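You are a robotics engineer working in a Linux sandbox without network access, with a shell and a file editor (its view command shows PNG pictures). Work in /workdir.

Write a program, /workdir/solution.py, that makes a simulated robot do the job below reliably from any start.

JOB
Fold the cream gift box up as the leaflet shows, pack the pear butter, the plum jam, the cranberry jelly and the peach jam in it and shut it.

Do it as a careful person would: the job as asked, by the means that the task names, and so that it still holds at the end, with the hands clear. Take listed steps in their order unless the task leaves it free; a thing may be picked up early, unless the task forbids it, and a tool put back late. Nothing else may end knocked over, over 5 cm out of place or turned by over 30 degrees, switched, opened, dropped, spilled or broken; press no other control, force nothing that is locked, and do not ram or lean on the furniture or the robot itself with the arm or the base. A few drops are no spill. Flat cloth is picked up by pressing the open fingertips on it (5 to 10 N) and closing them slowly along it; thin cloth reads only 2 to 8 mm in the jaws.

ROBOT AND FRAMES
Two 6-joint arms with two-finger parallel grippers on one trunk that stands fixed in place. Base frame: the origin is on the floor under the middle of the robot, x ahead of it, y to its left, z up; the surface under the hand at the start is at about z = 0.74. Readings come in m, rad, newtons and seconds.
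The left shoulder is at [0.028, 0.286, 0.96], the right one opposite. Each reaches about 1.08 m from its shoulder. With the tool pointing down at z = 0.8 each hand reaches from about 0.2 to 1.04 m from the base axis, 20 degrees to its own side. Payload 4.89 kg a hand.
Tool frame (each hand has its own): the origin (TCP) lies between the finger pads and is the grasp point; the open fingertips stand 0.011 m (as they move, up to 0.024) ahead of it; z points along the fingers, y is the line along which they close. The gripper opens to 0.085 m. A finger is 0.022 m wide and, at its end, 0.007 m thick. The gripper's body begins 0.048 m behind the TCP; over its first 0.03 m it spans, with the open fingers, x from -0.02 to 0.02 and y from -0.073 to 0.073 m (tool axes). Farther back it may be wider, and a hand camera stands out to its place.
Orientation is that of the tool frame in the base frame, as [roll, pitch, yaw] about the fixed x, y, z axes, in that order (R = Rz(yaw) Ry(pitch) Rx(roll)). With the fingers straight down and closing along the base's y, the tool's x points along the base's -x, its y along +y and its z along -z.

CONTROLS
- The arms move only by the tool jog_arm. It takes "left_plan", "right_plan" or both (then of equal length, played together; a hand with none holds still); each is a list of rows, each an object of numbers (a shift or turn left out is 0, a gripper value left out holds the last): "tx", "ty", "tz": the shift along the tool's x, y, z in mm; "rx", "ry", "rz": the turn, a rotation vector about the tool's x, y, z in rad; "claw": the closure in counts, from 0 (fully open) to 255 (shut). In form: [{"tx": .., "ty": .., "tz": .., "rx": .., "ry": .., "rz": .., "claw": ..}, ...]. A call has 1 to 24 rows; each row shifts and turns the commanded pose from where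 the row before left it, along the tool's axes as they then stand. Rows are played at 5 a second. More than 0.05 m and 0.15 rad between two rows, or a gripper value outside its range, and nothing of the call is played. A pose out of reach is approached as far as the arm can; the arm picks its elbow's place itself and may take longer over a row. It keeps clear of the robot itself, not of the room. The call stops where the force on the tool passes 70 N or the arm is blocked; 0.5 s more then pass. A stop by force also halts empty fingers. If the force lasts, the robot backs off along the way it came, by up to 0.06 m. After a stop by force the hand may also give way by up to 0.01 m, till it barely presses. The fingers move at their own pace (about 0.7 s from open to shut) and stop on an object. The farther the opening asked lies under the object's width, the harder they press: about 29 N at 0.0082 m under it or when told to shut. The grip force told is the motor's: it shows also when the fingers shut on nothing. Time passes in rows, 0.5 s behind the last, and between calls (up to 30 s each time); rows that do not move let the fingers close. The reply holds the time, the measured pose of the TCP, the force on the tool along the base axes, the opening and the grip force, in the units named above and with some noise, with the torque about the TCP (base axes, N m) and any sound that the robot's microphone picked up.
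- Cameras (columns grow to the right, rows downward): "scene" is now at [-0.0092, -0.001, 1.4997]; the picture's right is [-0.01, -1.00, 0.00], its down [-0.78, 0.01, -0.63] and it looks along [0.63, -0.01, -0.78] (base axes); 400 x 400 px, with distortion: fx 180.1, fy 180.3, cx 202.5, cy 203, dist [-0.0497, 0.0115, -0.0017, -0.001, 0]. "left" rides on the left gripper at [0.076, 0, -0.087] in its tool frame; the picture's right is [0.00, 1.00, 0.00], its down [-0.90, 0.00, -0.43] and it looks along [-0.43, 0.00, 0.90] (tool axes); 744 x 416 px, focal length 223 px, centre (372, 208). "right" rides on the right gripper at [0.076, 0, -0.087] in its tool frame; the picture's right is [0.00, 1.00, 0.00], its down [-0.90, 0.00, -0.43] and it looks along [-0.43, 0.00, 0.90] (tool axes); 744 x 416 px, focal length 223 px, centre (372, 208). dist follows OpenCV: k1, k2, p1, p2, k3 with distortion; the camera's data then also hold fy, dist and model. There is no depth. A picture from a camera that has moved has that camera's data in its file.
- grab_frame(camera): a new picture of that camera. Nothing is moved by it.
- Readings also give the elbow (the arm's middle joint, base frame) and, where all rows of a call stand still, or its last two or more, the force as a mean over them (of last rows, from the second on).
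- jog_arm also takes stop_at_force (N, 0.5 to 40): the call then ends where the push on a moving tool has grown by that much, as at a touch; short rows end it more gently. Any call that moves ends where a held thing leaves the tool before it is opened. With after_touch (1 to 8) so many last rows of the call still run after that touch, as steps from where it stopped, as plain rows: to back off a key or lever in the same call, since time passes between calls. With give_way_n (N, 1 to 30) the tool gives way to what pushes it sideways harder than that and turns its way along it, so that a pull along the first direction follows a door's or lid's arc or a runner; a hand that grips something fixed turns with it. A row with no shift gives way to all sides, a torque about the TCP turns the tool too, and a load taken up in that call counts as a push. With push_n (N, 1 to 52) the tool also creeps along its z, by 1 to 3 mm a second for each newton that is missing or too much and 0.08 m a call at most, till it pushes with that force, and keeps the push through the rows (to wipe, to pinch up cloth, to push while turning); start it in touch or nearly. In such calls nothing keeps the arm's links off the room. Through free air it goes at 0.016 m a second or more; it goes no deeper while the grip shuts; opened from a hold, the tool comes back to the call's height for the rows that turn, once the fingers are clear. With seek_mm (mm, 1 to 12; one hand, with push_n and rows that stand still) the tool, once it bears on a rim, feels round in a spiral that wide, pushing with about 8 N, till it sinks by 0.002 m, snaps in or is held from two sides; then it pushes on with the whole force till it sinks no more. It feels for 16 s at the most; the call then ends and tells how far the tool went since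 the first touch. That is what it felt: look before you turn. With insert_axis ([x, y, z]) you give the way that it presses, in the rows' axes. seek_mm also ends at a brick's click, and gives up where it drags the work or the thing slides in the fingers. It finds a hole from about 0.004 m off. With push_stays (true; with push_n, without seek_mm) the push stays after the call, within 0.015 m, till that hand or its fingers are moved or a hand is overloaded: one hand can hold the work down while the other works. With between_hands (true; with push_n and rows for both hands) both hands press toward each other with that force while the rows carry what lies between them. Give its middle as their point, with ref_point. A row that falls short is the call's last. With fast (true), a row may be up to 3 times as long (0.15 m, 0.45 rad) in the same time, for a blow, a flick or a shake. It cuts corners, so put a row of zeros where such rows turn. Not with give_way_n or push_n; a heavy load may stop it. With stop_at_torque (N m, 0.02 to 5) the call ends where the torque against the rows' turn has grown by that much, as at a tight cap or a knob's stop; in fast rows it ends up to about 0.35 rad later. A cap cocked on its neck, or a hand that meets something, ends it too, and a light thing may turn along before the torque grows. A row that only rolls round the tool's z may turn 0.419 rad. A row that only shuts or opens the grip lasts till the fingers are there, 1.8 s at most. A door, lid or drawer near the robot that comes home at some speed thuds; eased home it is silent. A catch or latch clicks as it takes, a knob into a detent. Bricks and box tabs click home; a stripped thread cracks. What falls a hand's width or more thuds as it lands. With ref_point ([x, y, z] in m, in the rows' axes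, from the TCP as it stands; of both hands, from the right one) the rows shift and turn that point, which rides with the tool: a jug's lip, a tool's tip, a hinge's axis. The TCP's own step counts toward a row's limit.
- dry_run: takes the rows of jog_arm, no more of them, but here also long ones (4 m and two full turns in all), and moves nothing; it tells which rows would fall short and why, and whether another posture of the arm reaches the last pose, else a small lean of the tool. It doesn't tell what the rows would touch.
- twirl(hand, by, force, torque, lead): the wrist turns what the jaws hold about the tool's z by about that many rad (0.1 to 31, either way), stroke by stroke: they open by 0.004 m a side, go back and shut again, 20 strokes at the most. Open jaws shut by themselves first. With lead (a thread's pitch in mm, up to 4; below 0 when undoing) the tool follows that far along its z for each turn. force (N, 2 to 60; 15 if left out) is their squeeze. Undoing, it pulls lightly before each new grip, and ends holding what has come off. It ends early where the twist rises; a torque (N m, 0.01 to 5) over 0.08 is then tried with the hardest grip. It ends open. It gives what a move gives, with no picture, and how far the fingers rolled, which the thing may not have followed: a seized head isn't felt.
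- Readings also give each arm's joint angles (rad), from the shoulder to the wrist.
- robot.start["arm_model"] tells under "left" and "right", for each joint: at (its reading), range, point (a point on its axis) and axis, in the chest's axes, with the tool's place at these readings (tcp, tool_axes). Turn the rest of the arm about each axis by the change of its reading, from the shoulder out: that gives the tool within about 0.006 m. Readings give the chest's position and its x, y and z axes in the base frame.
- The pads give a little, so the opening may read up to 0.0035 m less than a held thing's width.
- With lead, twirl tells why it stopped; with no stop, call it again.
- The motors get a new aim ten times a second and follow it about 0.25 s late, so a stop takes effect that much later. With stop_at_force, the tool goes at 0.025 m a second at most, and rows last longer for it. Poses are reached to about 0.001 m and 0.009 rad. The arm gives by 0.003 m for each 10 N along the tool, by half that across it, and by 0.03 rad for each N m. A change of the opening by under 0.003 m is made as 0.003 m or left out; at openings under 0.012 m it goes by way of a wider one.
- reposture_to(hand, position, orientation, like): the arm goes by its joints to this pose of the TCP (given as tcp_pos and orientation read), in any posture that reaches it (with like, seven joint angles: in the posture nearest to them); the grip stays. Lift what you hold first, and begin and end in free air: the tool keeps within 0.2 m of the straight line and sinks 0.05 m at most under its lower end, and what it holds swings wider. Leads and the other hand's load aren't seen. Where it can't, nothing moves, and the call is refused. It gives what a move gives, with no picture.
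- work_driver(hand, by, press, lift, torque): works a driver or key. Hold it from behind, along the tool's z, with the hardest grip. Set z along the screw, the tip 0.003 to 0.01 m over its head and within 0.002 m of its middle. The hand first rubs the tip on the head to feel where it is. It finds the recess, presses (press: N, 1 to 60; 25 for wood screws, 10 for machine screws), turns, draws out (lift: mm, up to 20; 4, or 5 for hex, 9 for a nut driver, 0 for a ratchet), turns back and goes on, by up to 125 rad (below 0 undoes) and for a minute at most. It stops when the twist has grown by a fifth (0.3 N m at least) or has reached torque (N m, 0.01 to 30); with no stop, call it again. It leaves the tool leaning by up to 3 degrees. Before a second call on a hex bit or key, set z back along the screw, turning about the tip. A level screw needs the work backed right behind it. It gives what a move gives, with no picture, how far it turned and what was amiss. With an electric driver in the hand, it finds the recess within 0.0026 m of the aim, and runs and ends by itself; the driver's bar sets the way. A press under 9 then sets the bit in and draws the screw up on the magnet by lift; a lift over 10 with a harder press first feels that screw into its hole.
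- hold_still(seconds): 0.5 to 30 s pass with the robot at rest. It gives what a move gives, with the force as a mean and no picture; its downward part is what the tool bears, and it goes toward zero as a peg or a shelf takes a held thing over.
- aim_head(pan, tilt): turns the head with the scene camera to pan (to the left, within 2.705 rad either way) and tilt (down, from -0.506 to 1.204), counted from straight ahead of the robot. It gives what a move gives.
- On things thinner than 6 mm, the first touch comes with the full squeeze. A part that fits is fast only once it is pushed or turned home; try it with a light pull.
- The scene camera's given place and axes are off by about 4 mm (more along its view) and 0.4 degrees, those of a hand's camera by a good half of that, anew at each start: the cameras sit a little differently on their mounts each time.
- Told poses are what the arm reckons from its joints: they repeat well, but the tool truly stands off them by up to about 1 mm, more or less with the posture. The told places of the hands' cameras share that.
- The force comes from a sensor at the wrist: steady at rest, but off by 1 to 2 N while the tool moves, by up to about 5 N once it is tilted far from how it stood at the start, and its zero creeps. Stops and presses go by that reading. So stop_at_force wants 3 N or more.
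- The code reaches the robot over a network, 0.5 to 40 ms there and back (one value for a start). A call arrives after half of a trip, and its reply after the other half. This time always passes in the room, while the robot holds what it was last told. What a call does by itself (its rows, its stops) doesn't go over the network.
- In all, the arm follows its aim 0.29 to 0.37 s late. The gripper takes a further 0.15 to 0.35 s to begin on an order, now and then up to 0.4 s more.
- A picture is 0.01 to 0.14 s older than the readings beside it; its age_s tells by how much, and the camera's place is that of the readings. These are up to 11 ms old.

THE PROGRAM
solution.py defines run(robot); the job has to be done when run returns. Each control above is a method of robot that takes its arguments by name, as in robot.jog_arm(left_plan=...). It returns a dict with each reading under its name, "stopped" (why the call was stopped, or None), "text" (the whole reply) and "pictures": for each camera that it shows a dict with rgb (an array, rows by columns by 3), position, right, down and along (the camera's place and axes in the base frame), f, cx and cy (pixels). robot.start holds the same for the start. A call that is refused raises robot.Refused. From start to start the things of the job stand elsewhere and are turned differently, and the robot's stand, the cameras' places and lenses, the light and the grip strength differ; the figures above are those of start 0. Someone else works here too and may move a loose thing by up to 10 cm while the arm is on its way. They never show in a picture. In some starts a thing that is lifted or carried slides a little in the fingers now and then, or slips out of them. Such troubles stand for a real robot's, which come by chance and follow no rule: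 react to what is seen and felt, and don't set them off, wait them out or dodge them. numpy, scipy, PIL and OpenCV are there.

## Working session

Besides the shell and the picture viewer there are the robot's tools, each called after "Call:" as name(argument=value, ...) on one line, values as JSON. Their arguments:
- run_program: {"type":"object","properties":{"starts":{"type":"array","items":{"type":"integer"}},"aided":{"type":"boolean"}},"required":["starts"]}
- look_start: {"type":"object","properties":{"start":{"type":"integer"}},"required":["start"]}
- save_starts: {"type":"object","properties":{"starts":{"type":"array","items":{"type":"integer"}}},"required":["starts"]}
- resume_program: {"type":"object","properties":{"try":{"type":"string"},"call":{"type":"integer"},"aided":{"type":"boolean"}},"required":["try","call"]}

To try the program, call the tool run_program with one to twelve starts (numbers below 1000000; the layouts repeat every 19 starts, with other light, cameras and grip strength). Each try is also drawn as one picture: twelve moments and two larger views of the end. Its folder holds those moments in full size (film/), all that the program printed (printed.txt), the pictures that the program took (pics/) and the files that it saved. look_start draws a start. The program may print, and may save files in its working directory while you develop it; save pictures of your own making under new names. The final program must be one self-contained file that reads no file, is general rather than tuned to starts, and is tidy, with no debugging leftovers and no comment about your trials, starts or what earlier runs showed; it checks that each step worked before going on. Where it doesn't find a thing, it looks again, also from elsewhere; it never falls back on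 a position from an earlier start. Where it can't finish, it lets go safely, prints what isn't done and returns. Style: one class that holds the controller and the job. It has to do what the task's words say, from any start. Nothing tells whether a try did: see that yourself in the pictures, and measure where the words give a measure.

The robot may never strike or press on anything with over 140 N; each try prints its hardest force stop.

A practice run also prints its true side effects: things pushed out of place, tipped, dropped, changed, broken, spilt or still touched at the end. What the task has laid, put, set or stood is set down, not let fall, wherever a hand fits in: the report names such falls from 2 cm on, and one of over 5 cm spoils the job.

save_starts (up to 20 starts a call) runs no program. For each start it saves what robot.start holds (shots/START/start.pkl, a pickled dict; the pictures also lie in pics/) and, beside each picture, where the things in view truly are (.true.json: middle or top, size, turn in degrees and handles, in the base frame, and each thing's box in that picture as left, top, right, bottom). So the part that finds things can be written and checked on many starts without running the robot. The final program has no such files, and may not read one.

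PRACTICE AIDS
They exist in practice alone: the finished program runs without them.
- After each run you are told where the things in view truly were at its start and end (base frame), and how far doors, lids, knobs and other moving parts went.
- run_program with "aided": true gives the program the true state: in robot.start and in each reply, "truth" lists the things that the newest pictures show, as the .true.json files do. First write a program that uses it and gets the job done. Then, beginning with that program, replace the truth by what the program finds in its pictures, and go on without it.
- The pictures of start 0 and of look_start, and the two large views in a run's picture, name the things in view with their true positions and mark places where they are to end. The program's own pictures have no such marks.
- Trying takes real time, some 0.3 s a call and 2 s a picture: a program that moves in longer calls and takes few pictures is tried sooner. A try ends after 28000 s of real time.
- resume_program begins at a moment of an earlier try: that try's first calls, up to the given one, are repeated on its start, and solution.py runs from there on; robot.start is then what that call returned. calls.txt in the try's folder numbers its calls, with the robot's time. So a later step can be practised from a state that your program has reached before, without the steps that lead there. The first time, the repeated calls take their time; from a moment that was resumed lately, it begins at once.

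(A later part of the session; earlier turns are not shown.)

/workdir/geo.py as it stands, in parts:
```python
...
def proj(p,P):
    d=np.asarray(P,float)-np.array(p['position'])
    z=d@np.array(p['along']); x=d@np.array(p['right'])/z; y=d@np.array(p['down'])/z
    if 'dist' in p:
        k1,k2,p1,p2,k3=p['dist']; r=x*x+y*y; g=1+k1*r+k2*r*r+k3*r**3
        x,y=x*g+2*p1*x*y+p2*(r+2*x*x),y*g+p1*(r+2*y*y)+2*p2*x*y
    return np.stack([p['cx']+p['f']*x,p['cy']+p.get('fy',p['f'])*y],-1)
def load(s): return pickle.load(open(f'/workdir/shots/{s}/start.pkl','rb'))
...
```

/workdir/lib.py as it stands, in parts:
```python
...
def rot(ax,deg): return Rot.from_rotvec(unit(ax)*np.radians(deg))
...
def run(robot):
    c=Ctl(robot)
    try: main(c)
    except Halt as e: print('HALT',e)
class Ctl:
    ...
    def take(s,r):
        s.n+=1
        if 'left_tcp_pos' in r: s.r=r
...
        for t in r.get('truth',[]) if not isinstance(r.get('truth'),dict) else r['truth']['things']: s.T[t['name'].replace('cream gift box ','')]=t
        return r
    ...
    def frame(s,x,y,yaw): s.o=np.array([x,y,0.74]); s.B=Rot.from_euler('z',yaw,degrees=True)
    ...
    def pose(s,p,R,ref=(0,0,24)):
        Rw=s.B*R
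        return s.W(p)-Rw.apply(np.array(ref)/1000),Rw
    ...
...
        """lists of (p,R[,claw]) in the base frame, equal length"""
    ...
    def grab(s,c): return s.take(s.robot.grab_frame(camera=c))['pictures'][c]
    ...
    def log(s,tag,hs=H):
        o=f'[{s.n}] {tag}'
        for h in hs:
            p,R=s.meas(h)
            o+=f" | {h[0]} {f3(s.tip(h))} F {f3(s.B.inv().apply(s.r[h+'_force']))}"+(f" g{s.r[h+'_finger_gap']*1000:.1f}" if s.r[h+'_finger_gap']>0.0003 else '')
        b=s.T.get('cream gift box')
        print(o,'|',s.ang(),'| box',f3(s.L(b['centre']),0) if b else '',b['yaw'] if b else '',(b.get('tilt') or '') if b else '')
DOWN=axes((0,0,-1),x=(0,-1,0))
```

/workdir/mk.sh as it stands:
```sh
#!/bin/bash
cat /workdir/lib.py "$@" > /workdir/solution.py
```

View /workdir/view/a.png

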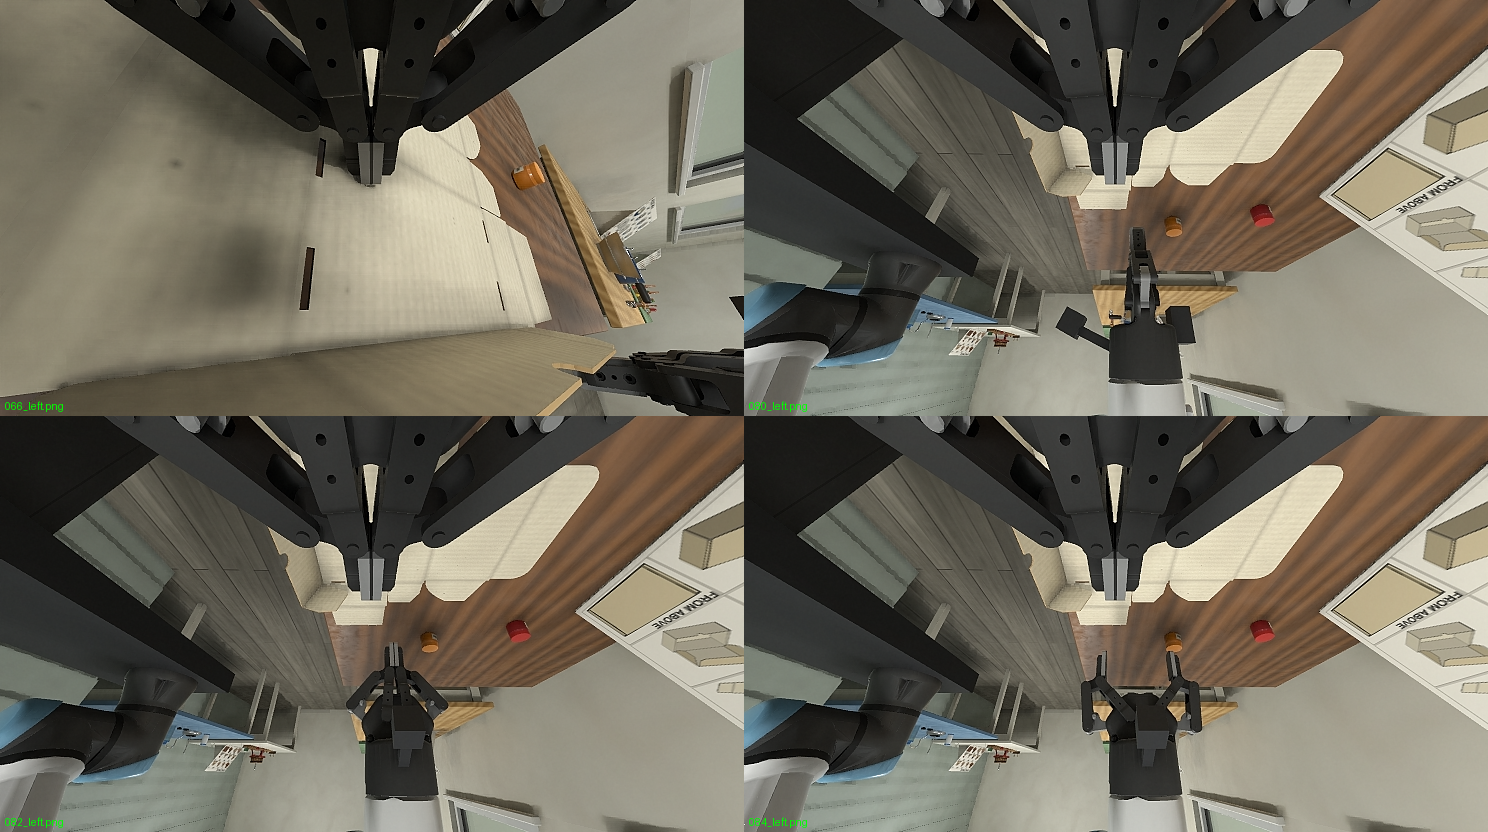

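```bash
cd /workdir; cat >> geo.py <<'EOF'
from PIL import Image
def pic(f):
    p=json.load(open(f+'.json')); p['rgb']=np.array(Image.open(f+'.png').convert('RGB')); return p
EOF
python3 -c "
from geo import *
out=[]
for n in ('080','082','084'):
    p=pic(f'runs/014_start9/pics/{n}_left')
    yaw=np.radians(-89); U=np.array([np.cos(yaw),np.sin(yaw),0]); V=np.array([-np.sin(yaw),np.cos(yaw),0])
    tip=np.array([0.589,-0.007,0.74])+0.1*U+0.06*V+[0,0,0.12]
    a,b=np.meshgrid(np.arange(-120,120,0.5),np.arange(200,-20,-0.5))
    P=tip+a[...,None]*V/1000+b[...,None]*np.array([0,0,0.001])
    uv=proj(p,P).astype(np.float32); o=cv2.remap(p['rgb'],uv[...,0],uv[...,1],cv2.INTER_CUBIC)
    o=(255*(o/255.)**0.5).astype(np.uint8)
    for k in range(-120,121,20): cv2.line(o,((k+120)*2,0),((k+120)*2,440),(0,255,255),1) if k%40==0 else 0
    for k in range(0,201,40): cv2.line(o,(0,(200-k)*2),(480,(200-k)*2),(0,255,255),1)
    out.append(o)
Image.fromarray(np.hstack(out)).save('view/a.png')
"
```

```text
(no output)
```

View /workdir/view/a.png

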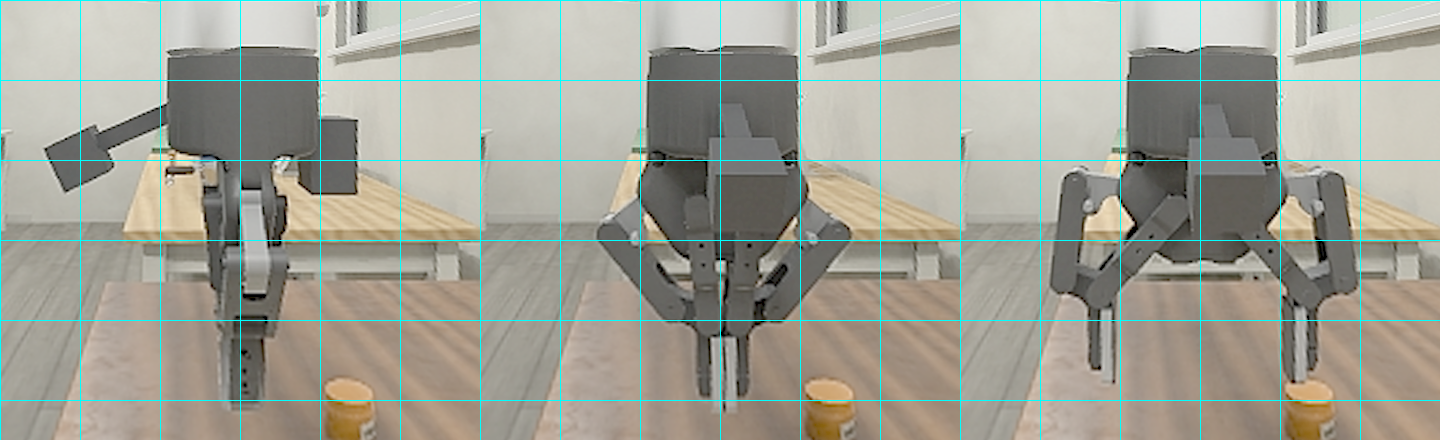

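```bash
cd /workdir
cat > exp/ops.py <<'EOF'
HAND={1:'right',-1:'left'}
def tool(side=0,back=0,spin=0):
    return rot((1,0,0),-back)*rot((0,1,0),side)*DOWN*rot((0,0,1),spin)
TIPS=np.array([(x,y,z) for x in (-11,11) for y,z in ((-6.5,0),(6.5,0),(-13,-7),(13,-7))],float)
def standoff(R,n): return float(np.max(-R.apply(TIPS)@np.asarray(n,float)))
def F(c,h): return c.B.inv().apply(c.r[h+'_force'])
def go(c,h,pts,R,claw=None,**kw):
    return c.run(**{h:[c.pose(p,R)+(claw,) for p in pts]},**kw)
def refit(c):
    c.frame(*c.T['cream gift box']['centre'][:2],c.T['cream gift box']['yaw'])
def press(c,h,u,v,R,force=24):
    z=1.5+standoff(R,(0,0,1))
    go(c,h,[(u,v,z+4)],R,hold=1)
    f0=F(c,h); p=np.array([u,v,z-1.0])
    for i in range(5):
        go(c,h,[p],R,step=0.002,hold=1)
        f=F(c,h)-f0
        if f[2]>force-3 and np.hypot(*f[:2])<3: break
        p+=(f[0]/8,f[1]/8,-min(3,(force-f[2])/5))
    c.log('press',[h])
def wait(c,t): c.take(c.robot.hold_still(seconds=t))
def arc(hinge,out,r,a,R,extra=0):
    t=np.radians(a); out=np.array(out,float); up=np.array([0,0,1.])
    d=out*np.cos(t)+up*np.sin(t); n=out*np.sin(t)-up*np.cos(t)
    return np.array(hinge)+r*d+n*(standoff(R,n)+0.8+extra)
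def drag(c,x,y):
    O=(0,0,11)
    for it in range(4):
        refit(c); t=c.T['cream gift box']
        if np.hypot(t['centre'][0]-x,t['centre'][1]-y)<0.004 and abs(t['yaw']+90)<1.5: break
        c.run(left=[c.pose((0,45,40),DOWN,O)+(20,),c.pose((0,45,8),DOWN,O)],hold=1)
        c.run(left=[c.pose((0,45,-2),DOWN,O)],step=0.004,hold=1); c.log('press',['left'])
        c.frame(x,y,-90)
        c.run(left=[c.pose((0,45,-2),DOWN,O)],step=0.004,turn=0.02,hold=1); c.log('dragged',['left'])
        c.run(left=[c.pose((0,45,40),DOWN,O)])
    refit(c)
def back_wall(c):
    RA=tool(-30); RB=tool(58)
    c.run(left=[c.pose((0,-85,60),tool(-15))+(255,),c.pose((0,-85,12),tool(-15))],right=[c.pose((130,243,80),RB)+(255,),c.pose((115,243,22),RB)])
    c.grab('right')
    go(c,'left',[(0,-85,-10)],tool(-15),step=0.004,hold=1); c.log('seesaw')
    go(c,'right',[(115,238,16),(66,238,16)],RB); c.log('under')
    go(c,'left',[(0,-85,40)],tool(-15),step=0.01); 
    go(c,'left',[(-55,0,40)],RA); c.log('released')
    press(c,'left',-55,0,RA)
    P=lambda a: arc((66,56,1),(0,1,0),185,a,RB,np.interp(a,[0,80],[10,0]))
    go(c,'right',[P(a) for a in range(15,91,5)],RB); c.log('90')
    go(c,'right',[P(a) for a in range(80,24,-10)],RB); c.log('back')
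    go(c,'left',[(-75,0,50),(-185,25,50)],RA); refit(c)
    press(c,'left',-185,30,RA)
    go(c,'right',[P(a) for a in range(30,131,5)],RB); c.log('130')
    go(c,'right',[P(a) for a in (135,140)],RB); c.log('140')
    c.grab('left'); wait(c,20); c.log('dwell')
    go(c,'right',[P(a) for a in range(130,59,-10)],RB); c.log('back')
    go(c,'right',[(200,150,200)],tool(30))
    go(c,'left',[(-185,10,90)],RA); refit(c)
def front_wall(c):
    RA=tool(-35); RB=tool(20,-30)
    c.run(left=[c.pose((-45,20,90),RA)],right=[c.pose((200,-60,150),RB)])
    press(c,'left',-45,20,RA)
    def P(a):
        if a>=60: return arc((35,-56,1),(0,-1,0),46,a,RB)
        t=np.radians(a)
        return np.array([35,-56-62*np.cos(t),62*np.sin(t)])+tool(0,-30).apply((11.5,0,16))
    go(c,'right',[(35,-150,60),(35,-150,-25),P(-8)],RB); c.log('under')
    go(c,'right',[P(a) for a in range(0,131,10)],RB,step=0.006); c.log('130')
    go(c,'right',[P(137)],RB); c.log('137'); wait(c,20)
    go(c,'right',[P(a) for a in (120,100,80,60)]+[(60,-120,90)],RB); c.log('back')
EOF
cat > exp/e5.py <<'EOF'
def main(c):
    c.run(left=[(np.array([0.62,0.0,0.92]),c.cmd['left'][1])],right=[(np.array([0.62,-0.40,0.95]),c.cmd['right'][1],255)]); c.grab('left')
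    drag(c,0.513+0.018,0)
    back_wall(c); front_wall(c); c.grab('right')
EOF
./mk.sh exp/ops.py exp/e5.py
```

```text
(no output)
```

Call:
run_program(starts=[9], aided=true)

```text
start 9: the program ran to its end; ended at 133 s after 56 calls; force stops 0; side effects: gift mailer is still touched; picture: runs/015_start9/film.png
truly, at the start (base frame, m): cream gift box middle [0.714, -0.012, 0.741], turned -94.0 degrees; pear butter middle [0.808, 0.287, 0.758], turned -96.0 degrees; cream gift box inside top [0.718, -0.013, 0.742], turned -94.0 degrees; plum jam middle [0.698, 0.325, 0.758], turned 41.0 degrees; cranberry jelly middle [0.938, -0.223, 0.758], turned 78.0 degrees; peach jam middle [0.758, -0.276, 0.758], turned 95.0 degrees; cream gift box left front ear middle [0.636, 0.111, 0.741], turned to -0.0 degrees (shut 90.0, open 0.0); cream gift box left inner wall middle [0.726, 0.18, 0.741], turned to 0.0 degrees (shut 90.0, open 0.0); cream gift box right inner wall middle [0.702, -0.205, 0.741], turned to 0.0 degrees (shut 90.0, open 0.0); cream gift box left wall top middle [0.724, 0.148, 0.741], turned to 0.0 degrees (shut 90.0, open 0.0); cream gift box right wall top middle [0.704, -0.172, 0.741], turned to 0.0 degrees (shut 90.0, open 0.0); cream gift box left outer wall middle [0.722, 0.114, 0.741], turned to -0.0 degrees (shut 90.0, open 0.0); cream gift box right front ear middle [0.621, -0.125, 0.741], turned to -0.0 degrees (shut 90.0, open 0.0); cream gift box right outer wall middle [0.706, -0.139, 0.741], turned to -0.0 degrees (shut 90.0, open 0.0); cream gift box front wall middle [0.627, -0.007, 0.741], turned to 0.0 degrees (shut 90.0, open 0.0); cream gift box right back ear middle [0.792, -0.136, 0.741], turned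 to 0.0 degrees (shut 90.0, open 0.0)
truly, at the end (base frame, m): cream gift box middle [0.534, 0.0, 0.741], turned -89.0 degrees; cream gift box inside top [0.538, 0.0, 0.742], turned -89.0 degrees; plum jam middle [0.698, 0.325, 0.758], turned 41.0 degrees; cranberry jelly middle [0.938, -0.223, 0.758], turned 78.0 degrees; peach jam middle [0.758, -0.276, 0.758], turned 95.0 degrees; cream gift box back wall middle [0.597, 0.001, 0.771], turned to 75.8 degrees (shut 90.0, open 0.0); cream gift box left back ear middle [0.595, 0.119, 0.769], turned to -0.0 degrees (shut 90.0, open 0.0); cream gift box left outer wall middle [0.532, 0.127, 0.741], turned to 0.1 degrees (shut 90.0, open 0.0); cream gift box front wall middle [0.472, -0.001, 0.771], turned to 80.6 degrees (shut 90.0, open 0.0); cream gift box left front ear middle [0.471, 0.118, 0.77], turned to -0.0 degrees (shut 90.0, open 0.0); cream gift box left wall top middle [0.531, 0.16, 0.741], turned to -0.6 degrees (shut 90.0, open 0.0); cream gift box right front ear middle [0.474, -0.119, 0.77], turned to 0.0 degrees (shut 90.0, open 0.0); cream gift box left lid wing middle [0.616, 0.112, 0.856], turned to 0.2 degrees (shut 90.0, open 0.0); cream gift box lid middle [0.617, 0.001, 0.855], turned to 1.2 degrees (shut 90.0, open 0.0); cream gift box left inner wall middle [0.531, 0.193, 0.741], turned to 0.6 degrees (shut 90.0, open 0.0); cream gift box right outer wall middle [0.535, -0.127, 0.741], turned to 0.0 degrees (shut 90.0, open 0.0)
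truly, parts that move: cream gift box left front ear turns from 90 (shut) to 0 (open) degrees: -0 at the start, -0 to -0 on the way, -0 at the end; cream gift box left inner wall turns from 90 (shut) to 0 (open) degrees: 0 at the start, 0 to 0.8 on the way, 0.6 at the end; cream gift box right inner wall turns from 90 (shut) to 0 (open) degrees: 0 at the start, 0 to 0 on the way, 0 at the end; cream gift box left wall top turns from 90 (shut) to 0 (open) degrees: 0 at the start, -0.7 to 0 on the way, -0.6 at the end; cream gift box right wall top turns from 90 (shut) to 0 (open) degrees: 0 at the start, 0 to 0 on the way, -0 at the end; cream gift box left outer wall turns from 90 (shut) to 0 (open) degrees: -0 at the start, -0 to 0.1 on the way, 0.1 at the end; cream gift box right front ear turns from 90 (shut) to 0 (open) degrees: -0 at the start, -0 to -0 on the way, 0 at the end; cream gift box right outer wall turns from 90 (shut) to 0 (open) degrees: -0 at the start, -0 to 0.1 on the way, 0 at the end
[4] press | l 0.4,45.1,-9.9 F -0.3,-2.5,10.3 g79.6 |  | box 0,0,1 -94.0 
  STOP stopped in row 4 (left hand): the held thing left the tool; the commanded pose is now the measured o
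[7] dragged | l -0.1,45.5,-12.5 F -1.0,2.8,8.1 g80.7 |  | box 5,27,1 -91.0 
  STOP stopped in row 2 (left hand): the held thing left the tool; the commanded pose is now the measured o
[11] press | l -0.1,45.3,-10.0 F -1.3,-3.6,12.0 g80.3 |  | box 0,0,1 -91.0 
[12] dragged | l -0.0,47.5,-10.5 F 0.4,3.7,8.7 g80.1 |  | box 2,4,1 -90.0 
  STOP stopped in row 2 (left hand): the held thing left the tool; the commanded pose is now the measured o
[17] seesaw | l -0.0,-85.5,-9.6 F -0.8,-0.4,0.4 | r 115.8,242.6,20.2 F -0.2,-2.8,-3.3 | bw=-1 | box 0,0,4 -90.0 11
[18] under | l -0.0,-85.4,-9.6 F -0.5,-0.2,0.6 | r 66.4,237.7,14.4 F -0.3,-2.9,-3.8 | bw=-1 | box 0,0,4 -90.0 12
[20] released | l -54.8,-0.1,40.9 F -0.5,-0.7,-0.5 | r 66.2,237.8,14.4 F 0.3,-2.5,-4.1 | bw=-1 | box -0,-1,3 -90.0 10
[26] press | l -54.7,0.4,2.0 F -1.1,-1.3,20.5 | bw=9 l=6 | box -1,-1,1 -90.0 
[27] 90 | l -54.8,0.6,2.0 F -1.6,0.0,20.3 | r 66.8,67.9,185.3 F -0.4,-1.5,-4.0 | bw=84 l=9 tf=2 | box -1,0,1 -90.0 
[28] back | l -54.8,0.6,2.0 F -1.5,-0.8,21.2 | r 66.5,228.0,69.8 F -0.3,-2.7,-3.1 | bw=32 tf=1 | box -1,0,1 -90.0 
[35] press | l -184.4,29.6,2.1 F -0.0,-2.0,18.1 | bw=32 tf=1 | box 0,0,1 -90.0 
[36] 130 | l -184.4,29.6,2.1 F -0.5,-1.8,18.1 | r 66.7,-52.4,151.7 F -0.3,-1.9,-3.6 | bw=32 liw=1 lwt=-1 l=7 tf=1 | box 0,0,1 -90.0 
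[37] 140 | l -184.4,29.6,2.1 F -0.4,-1.6,18.5 | r 66.3,-77.1,130.0 F 0.1,-2.1,-3.5 | bw=32 liw=1 lwt=-1 l=7 tf=1 | box 0,0,1 -90.0 
[39] dwell | l -184.4,29.7,2.1 F -0.6,-1.3,18.1 | r 66.2,-77.3,130.0 F 0.2,-2.1,-3.3 | bw=32 liw=1 lwt=-1 l=7 tf=1 | box 0,0,1 -90.0 
[40] back | l -184.4,29.7,2.1 F -0.1,-1.9,18.8 | r 66.1,165.2,150.0 F -0.4,-2.8,-3.5 | bw=32 liw=1 lwt=-1 l=1 tf=1 | box 0,0,1 -90.0 
[49] press | l -44.5,20.0,2.6 F -1.1,-2.6,19.0 | bw=76 l=1 tf=1 | box 0,0,1 -90.0 
[50] under | l -44.5,20.1,2.6 F -1.0,-3.1,19.4 | r 35.5,-119.4,-29.0 F -0.1,-2.0,-1.1 | bw=76 l=1 tf=1 | box 0,0,1 -90.0 
[52] 130 | l -44.5,20.5,2.6 F -0.7,-1.5,18.6 | r 35.7,-31.5,39.1 F -0.3,-3.9,-0.6 | bw=76 fw=129 l=1 tf=1 | box 0,0,1 -89.0 
[53] 137 | l -44.5,20.5,2.6 F -0.5,-1.6,19.0 | r 35.7,-26.5,35.5 F -0.1,-4.2,-0.3 | bw=76 fw=135 l=1 tf=1 | box 0,0,1 -89.0 
[55] back | l -44.5,20.7,2.6 F -1.9,1.2,18.0 | r 61.0,-120.4,88.3 F -0.2,-1.7,-1.5 | bw=76 fw=81 l=1 tf=1 | box 0,1,1 -89.0
```

```bash
cd /workdir; ls; cat lib.py; cat exp/ops.py; cat exp/e5.py; cat mk.sh sheet.py geo.py
```

```text
exp
geo.py
lib.py
mk.sh
pics
runs
sheet.py
shots
solution.py
start0
view
import numpy as np, cv2
from scipy.spatial.transform import Rotation as Rot
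np.set_printoptions(precision=1,suppress=True,linewidth=200)
H=('left','right')
def unit(v):
    v=np.asarray(v,float); return v/np.linalg.norm(v)
def axes(z,y=None,x=None):
    z=unit(z)
    if y is not None:
        y=np.asarray(y,float); y=unit(y-z*(y@z)); x=np.cross(y,z)
    else:
        x=np.asarray(x,float); x=unit(x-z*(x@z)); y=np.cross(z,x)
    return Rot.from_matrix(np.stack([x,y,z],1))
def f3(v,k=1): return ','.join(f'{x:.{k}f}' for x in v)
def rot(ax,deg): return Rot.from_rotvec(unit(ax)*np.radians(deg))
class Halt(Exception): pass
def run(robot):
    c=Ctl(robot)
    try: main(c)
    except Halt as e: print('HALT',e)
class Ctl:
    def __init__(s,robot):
        s.robot=robot; s.r=robot.start; s.cmd={}; s.T={}; s.n=0
        s.claw={h:0 if s.r[h+'_finger_gap']>0.08 else 255 if s.r[h+'_finger_gap']<0.003 else None for h in H}
        for h in H: s.sync(h)
        s.take(s.r); s.n=0
        s.o=np.zeros(3); s.B=Rot.identity()
    def take(s,r):
        s.n+=1
        if 'left_tcp_pos' in r: s.r=r
        for l in r.get('text','').split('\n'):
            if not l.startswith(('t:','left_','right_','chest','head','left joints','right joints','stopped','taken')) and l.strip(): print('   NOTE',s.n,l[:300])
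        for t in r.get('truth',[]) if not isinstance(r.get('truth'),dict) else r['truth']['things']: s.T[t['name'].replace('cream gift box ','')]=t
        return r
    def meas(s,h): return np.array(s.r[h+'_tcp_pos']),Rot.from_euler('xyz',s.r[h+'_orientation'])
    def sync(s,h): s.cmd[h]=s.meas(h)
    def frame(s,x,y,yaw): s.o=np.array([x,y,0.74]); s.B=Rot.from_euler('z',yaw,degrees=True)
    def frame_truth(s):
        t=s.T['cream gift box']; yaw=t['yaw']
        s.frame(t['centre'][0],t['centre'][1],yaw); print('frame',t)
    def W(s,p): return s.o+s.B.apply(np.asarray(p,float)/1000)
    def L(s,P): return s.B.inv().apply(np.asarray(P)-s.o)*1000
    def pose(s,p,R,ref=(0,0,24)):
        Rw=s.B*R
        return s.W(p)-Rw.apply(np.array(ref)/1000),Rw
    def tip(s,h,ref=(0,0,24)):
        p,R=s.meas(h); return s.L(p+R.apply(np.array(ref)/1000))
    def run(s,left=None,right=None,step=0.04,turn=0.13,hold=0,ok=False,**kw):
        """lists of (p,R[,claw]) in the base frame, equal length"""
        paths={h:w for h,w in (('left',left),('right',right)) if w}
        cur={h:s.cmd[h] for h in paths}; rows={h:[] for h in paths}; poses={h:[] for h in paths}
        for i in range(max(len(w) for w in paths.values())):
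            tg={h:w[min(i,len(w)-1)] for h,w in paths.items()}
            n=int(max(max(np.linalg.norm(tg[h][0]-cur[h][0])/step,(cur[h][1].inv()*tg[h][1]).magnitude()/turn) for h in paths)-1e-9)+1
            for h in paths:
                p0,R0=cur[h]; p,R=tg[h][:2]; rv=(R0.inv()*R).as_rotvec()
                for k in range(n):
                    d=(R0*Rot.from_rotvec(rv*k/n)).inv().apply((p-p0)/n)*1000
                    row=dict(tx=d[0],ty=d[1],tz=d[2],rx=rv[0]/n,ry=rv[1]/n,rz=rv[2]/n)
                    if len(tg[h])>2 and tg[h][2] is not None: row['claw']=tg[h][2]; s.claw[h]=tg[h][2]
                    rows[h].append({a:float(b) for a,b in row.items()}); poses[h].append((p0+(p-p0)*(k+1)/n,R0*Rot.from_rotvec(rv*(k+1)/n)))
                cur[h]=(p,R)
        for h in paths:
            rows[h]+=[{'tx':0}]*hold; poses[h]+=[cur[h]]*hold
        N=len(rows[h])
        for k in range(0,N,24):
            r=s.take(s.robot.jog_arm(**{h+'_plan':rows[h][k:k+24] for h in paths},**kw))
            for h in paths: s.cmd[h]=poses[h][min(k+24,N)-1]
            if 'out of reach' in r['text'] and not ok:
                s.log('SHORT'); raise Halt('short')
            if r['stopped']:
                print('  STOP',r['stopped'][:100])
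                for h in paths: s.sync(h)
                if 'left the tool' in r['stopped']:
                    import re
                    j=k+int(re.search(r'row (\d+)',r['stopped']).group(1))-1
                    return s.run(**{h:[q+(rows[h][j+i].get('claw'),) for i,q in enumerate(poses[h][j:])] for h in paths},step=step*1.01,turn=turn*1.01,ok=ok,**kw)
                if not ok and 'as was asked' not in r['stopped']:
                    s.log('STOPPED'); raise Halt(r['stopped'])
                return r['stopped']
        if 'push_n' in kw:
            for h in paths: s.sync(h)
    def grab(s,c): return s.take(s.robot.grab_frame(camera=c))['pictures'][c]
    def ang(s): return ' '.join(f"{''.join(w[0] for w in n.split())}={t['now']:.0f}" for n,t in sorted(s.T.items()) if 'now' in t and abs(t['now'])>0.6)
    def log(s,tag,hs=H):
        o=f'[{s.n}] {tag}'
        for h in hs:
            p,R=s.meas(h)
            o+=f" | {h[0]} {f3(s.tip(h))} F {f3(s.B.inv().apply(s.r[h+'_force']))}"+(f" g{s.r[h+'_finger_gap']*1000:.1f}" if s.r[h+'_finger_gap']>0.0003 else '')
        b=s.T.get('cream gift box')
        print(o,'|',s.ang(),'| box',f3(s.L(b['centre']),0) if b else '',b['yaw'] if b else '',(b.get('tilt') or '') if b else '')
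DOWN=axes((0,0,-1),x=(0,-1,0))
HAND={1:'right',-1:'left'}
def tool(side=0,back=0,spin=0):
    return rot((1,0,0),-back)*rot((0,1,0),side)*DOWN*rot((0,0,1),spin)
TIPS=np.array([(x,y,z) for x in (-11,11) for y,z in ((-6.5,0),(6.5,0),(-13,-7),(13,-7))],float)
def standoff(R,n): return float(np.max(-R.apply(TIPS)@np.asarray(n,float)))
def F(c,h): return c.B.inv().apply(c.r[h+'_force'])
def go(c,h,pts,R,claw=None,**kw):
    return c.run(**{h:[c.pose(p,R)+(claw,) for p in pts]},**kw)
def refit(c):
    c.frame(*c.T['cream gift box']['centre'][:2],c.T['cream gift box']['yaw'])
def press(c,h,u,v,R,force=24):
    z=1.5+standoff(R,(0,0,1))
    go(c,h,[(u,v,z+4)],R,hold=1)
    f0=F(c,h); p=np.array([u,v,z-1.0])
    for i in range(5):
        go(c,h,[p],R,step=0.002,hold=1)
        f=F(c,h)-f0
        if f[2]>force-3 and np.hypot(*f[:2])<3: break
        p+=(f[0]/8,f[1]/8,-min(3,(force-f[2])/5))
    c.log('press',[h])
def wait(c,t): c.take(c.robot.hold_still(seconds=t))
def arc(hinge,out,r,a,R,extra=0):
    t=np.radians(a); out=np.array(out,float); up=np.array([0,0,1.])
    d=out*np.cos(t)+up*np.sin(t); n=out*np.sin(t)-up*np.cos(t)
    return np.array(hinge)+r*d+n*(standoff(R,n)+0.8+extra)
def drag(c,x,y):
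    O=(0,0,11)
    for it in range(4):
        refit(c); t=c.T['cream gift box']
        if np.hypot(t['centre'][0]-x,t['centre'][1]-y)<0.004 and abs(t['yaw']+90)<1.5: break
        c.run(left=[c.pose((0,45,40),DOWN,O)+(20,),c.pose((0,45,8),DOWN,O)],hold=1)
        c.run(left=[c.pose((0,45,-2),DOWN,O)],step=0.004,hold=1); c.log('press',['left'])
        c.frame(x,y,-90)
        c.run(left=[c.pose((0,45,-2),DOWN,O)],step=0.004,turn=0.02,hold=1); c.log('dragged',['left'])
        c.run(left=[c.pose((0,45,40),DOWN,O)])
    refit(c)
def back_wall(c):
    RA=tool(-30); RB=tool(58)
    c.run(left=[c.pose((0,-85,60),tool(-15))+(255,),c.pose((0,-85,12),tool(-15))],right=[c.pose((130,243,80),RB)+(255,),c.pose((115,243,22),RB)])
    c.grab('right')
    go(c,'left',[(0,-85,-10)],tool(-15),step=0.004,hold=1); c.log('seesaw')
    go(c,'right',[(115,238,16),(66,238,16)],RB); c.log('under')
    go(c,'left',[(0,-85,40)],tool(-15),step=0.01); 
    go(c,'left',[(-55,0,40)],RA); c.log('released')
    press(c,'left',-55,0,RA)
    P=lambda a: arc((66,56,1),(0,1,0),185,a,RB,np.interp(a,[0,80],[10,0]))
    go(c,'right',[P(a) for a in range(15,91,5)],RB); c.log('90')
    go(c,'right',[P(a) for a in range(80,24,-10)],RB); c.log('back')
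    go(c,'left',[(-75,0,50),(-185,25,50)],RA); refit(c)
    press(c,'left',-185,30,RA)
    go(c,'right',[P(a) for a in range(30,131,5)],RB); c.log('130')
    go(c,'right',[P(a) for a in (135,140)],RB); c.log('140')
    c.grab('left'); wait(c,20); c.log('dwell')
    go(c,'right',[P(a) for a in range(130,59,-10)],RB); c.log('back')
    go(c,'right',[(200,150,200)],tool(30))
    go(c,'left',[(-185,10,90)],RA); refit(c)
def front_wall(c):
    RA=tool(-35); RB=tool(20,-30)
    c.run(left=[c.pose((-45,20,90),RA)],right=[c.pose((200,-60,150),RB)])
    press(c,'left',-45,20,RA)
    def P(a):
        if a>=60: return arc((35,-56,1),(0,-1,0),46,a,RB)
        t=np.radians(a)
        return np.array([35,-56-62*np.cos(t),62*np.sin(t)])+tool(0,-30).apply((11.5,0,16))
    go(c,'right',[(35,-150,60),(35,-150,-25),P(-8)],RB); c.log('under')
    go(c,'right',[P(a) for a in range(0,131,10)],RB,step=0.006); c.log('130')
    go(c,'right',[P(137)],RB); c.log('137'); wait(c,20)
    go(c,'right',[P(a) for a in (120,100,80,60)]+[(60,-120,90)],RB); c.log('back')
def main(c):
    c.run(left=[(np.array([0.62,0.0,0.92]),c.cmd['left'][1])],right=[(np.array([0.62,-0.40,0.95]),c.cmd['right'][1],255)]); c.grab('left')
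    drag(c,0.513+0.018,0)
    back_wall(c); front_wall(c); c.grab('right')
#!/bin/bash
cat /workdir/lib.py "$@" > /workdir/solution.py
import sys,glob
from PIL import Image, ImageDraw
d=sorted(glob.glob('/workdir/runs/'+sys.argv[1]+'*'))[-1]
fs=sorted(f for f in glob.glob(d+'/pics/*.png') if not f.split('/')[-1].startswith('000'))
if len(sys.argv)>2: fs=eval('fs['+sys.argv[2]+']') if ':' in sys.argv[2] else [fs[int(i)] for i in sys.argv[2].split(',')]
n=len(fs); W=Image.new('RGB',(1488 if n>1 else 744,416*((n+1)//2)))
for i,f in enumerate(fs):
    a=Image.open(f); a=a if 'scene' in f else a.rotate(180)
    ImageDraw.Draw(a).text((5,400 if a.size[1]>400 else 385),f.split('/')[-1],fill=(0,255,0)); W.paste(a,(i%2*744,i//2*416))
W.save('/workdir/view/a.png'); print(d,[f.split('/')[-1] for f in fs])
import numpy as np, cv2, json, pickle
def ray(p,u,v):
    if 'dist' in p:
        K=np.array([[p['f'],0,p['cx']],[0,p['fy'],p['cy']],[0,0,1.]])
        x,y=cv2.undistortPoints(np.array([[[u,v]]],float),K,np.array(p['dist'],float))[0,0]
    else: x,y=(u-p['cx'])/p['f'],(v-p['cy'])/p['f']
    return np.array(p['along'])+x*np.array(p['right'])+y*np.array(p['down'])
def hit(p,u,v,z=0.74):
    d=ray(p,u,v); o=np.array(p['position']); return o+d*(z-o[2])/d[2]
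def proj(p,P):
    d=np.asarray(P,float)-np.array(p['position'])
    z=d@np.array(p['along']); x=d@np.array(p['right'])/z; y=d@np.array(p['down'])/z
    if 'dist' in p:
        k1,k2,p1,p2,k3=p['dist']; r=x*x+y*y; g=1+k1*r+k2*r*r+k3*r**3
        x,y=x*g+2*p1*x*y+p2*(r+2*x*x),y*g+p1*(r+2*y*y)+2*p2*x*y
    return np.stack([p['cx']+p['f']*x,p['cy']+p.get('fy',p['f'])*y],-1)
def load(s): return pickle.load(open(f'/workdir/shots/{s}/start.pkl','rb'))
def truth(s):
    T={}
    for c in ['scene','left','right']:
        for t in json.load(open(f'/workdir/shots/{s}/pics/000_{c}.true.json'))['things']: T[t['name']]=t
    return T
def ortho(p,c,yaw,half=(0.26,0.26),res=0.0005,z=0.742):
    a=np.arange(-half[0],half[0],res); b=np.arange(half[1],-half[1],-res)
    A,B=np.meshgrid(a,b); cs,sn=np.cos(yaw),np.sin(yaw)
    P=np.stack([c[0]+A*cs-B*sn,c[1]+A*sn+B*cs,np.full_like(A,z)],-1)
    uv=proj(p,P).astype(np.float32)
    return cv2.remap(p['rgb'],uv[...,0],uv[...,1],cv2.INTER_CUBIC)
from PIL import Image
def pic(f):
    p=json.load(open(f+'.json')); p['rgb']=np.array(Image.open(f+'.png').convert('RGB')); return p
```

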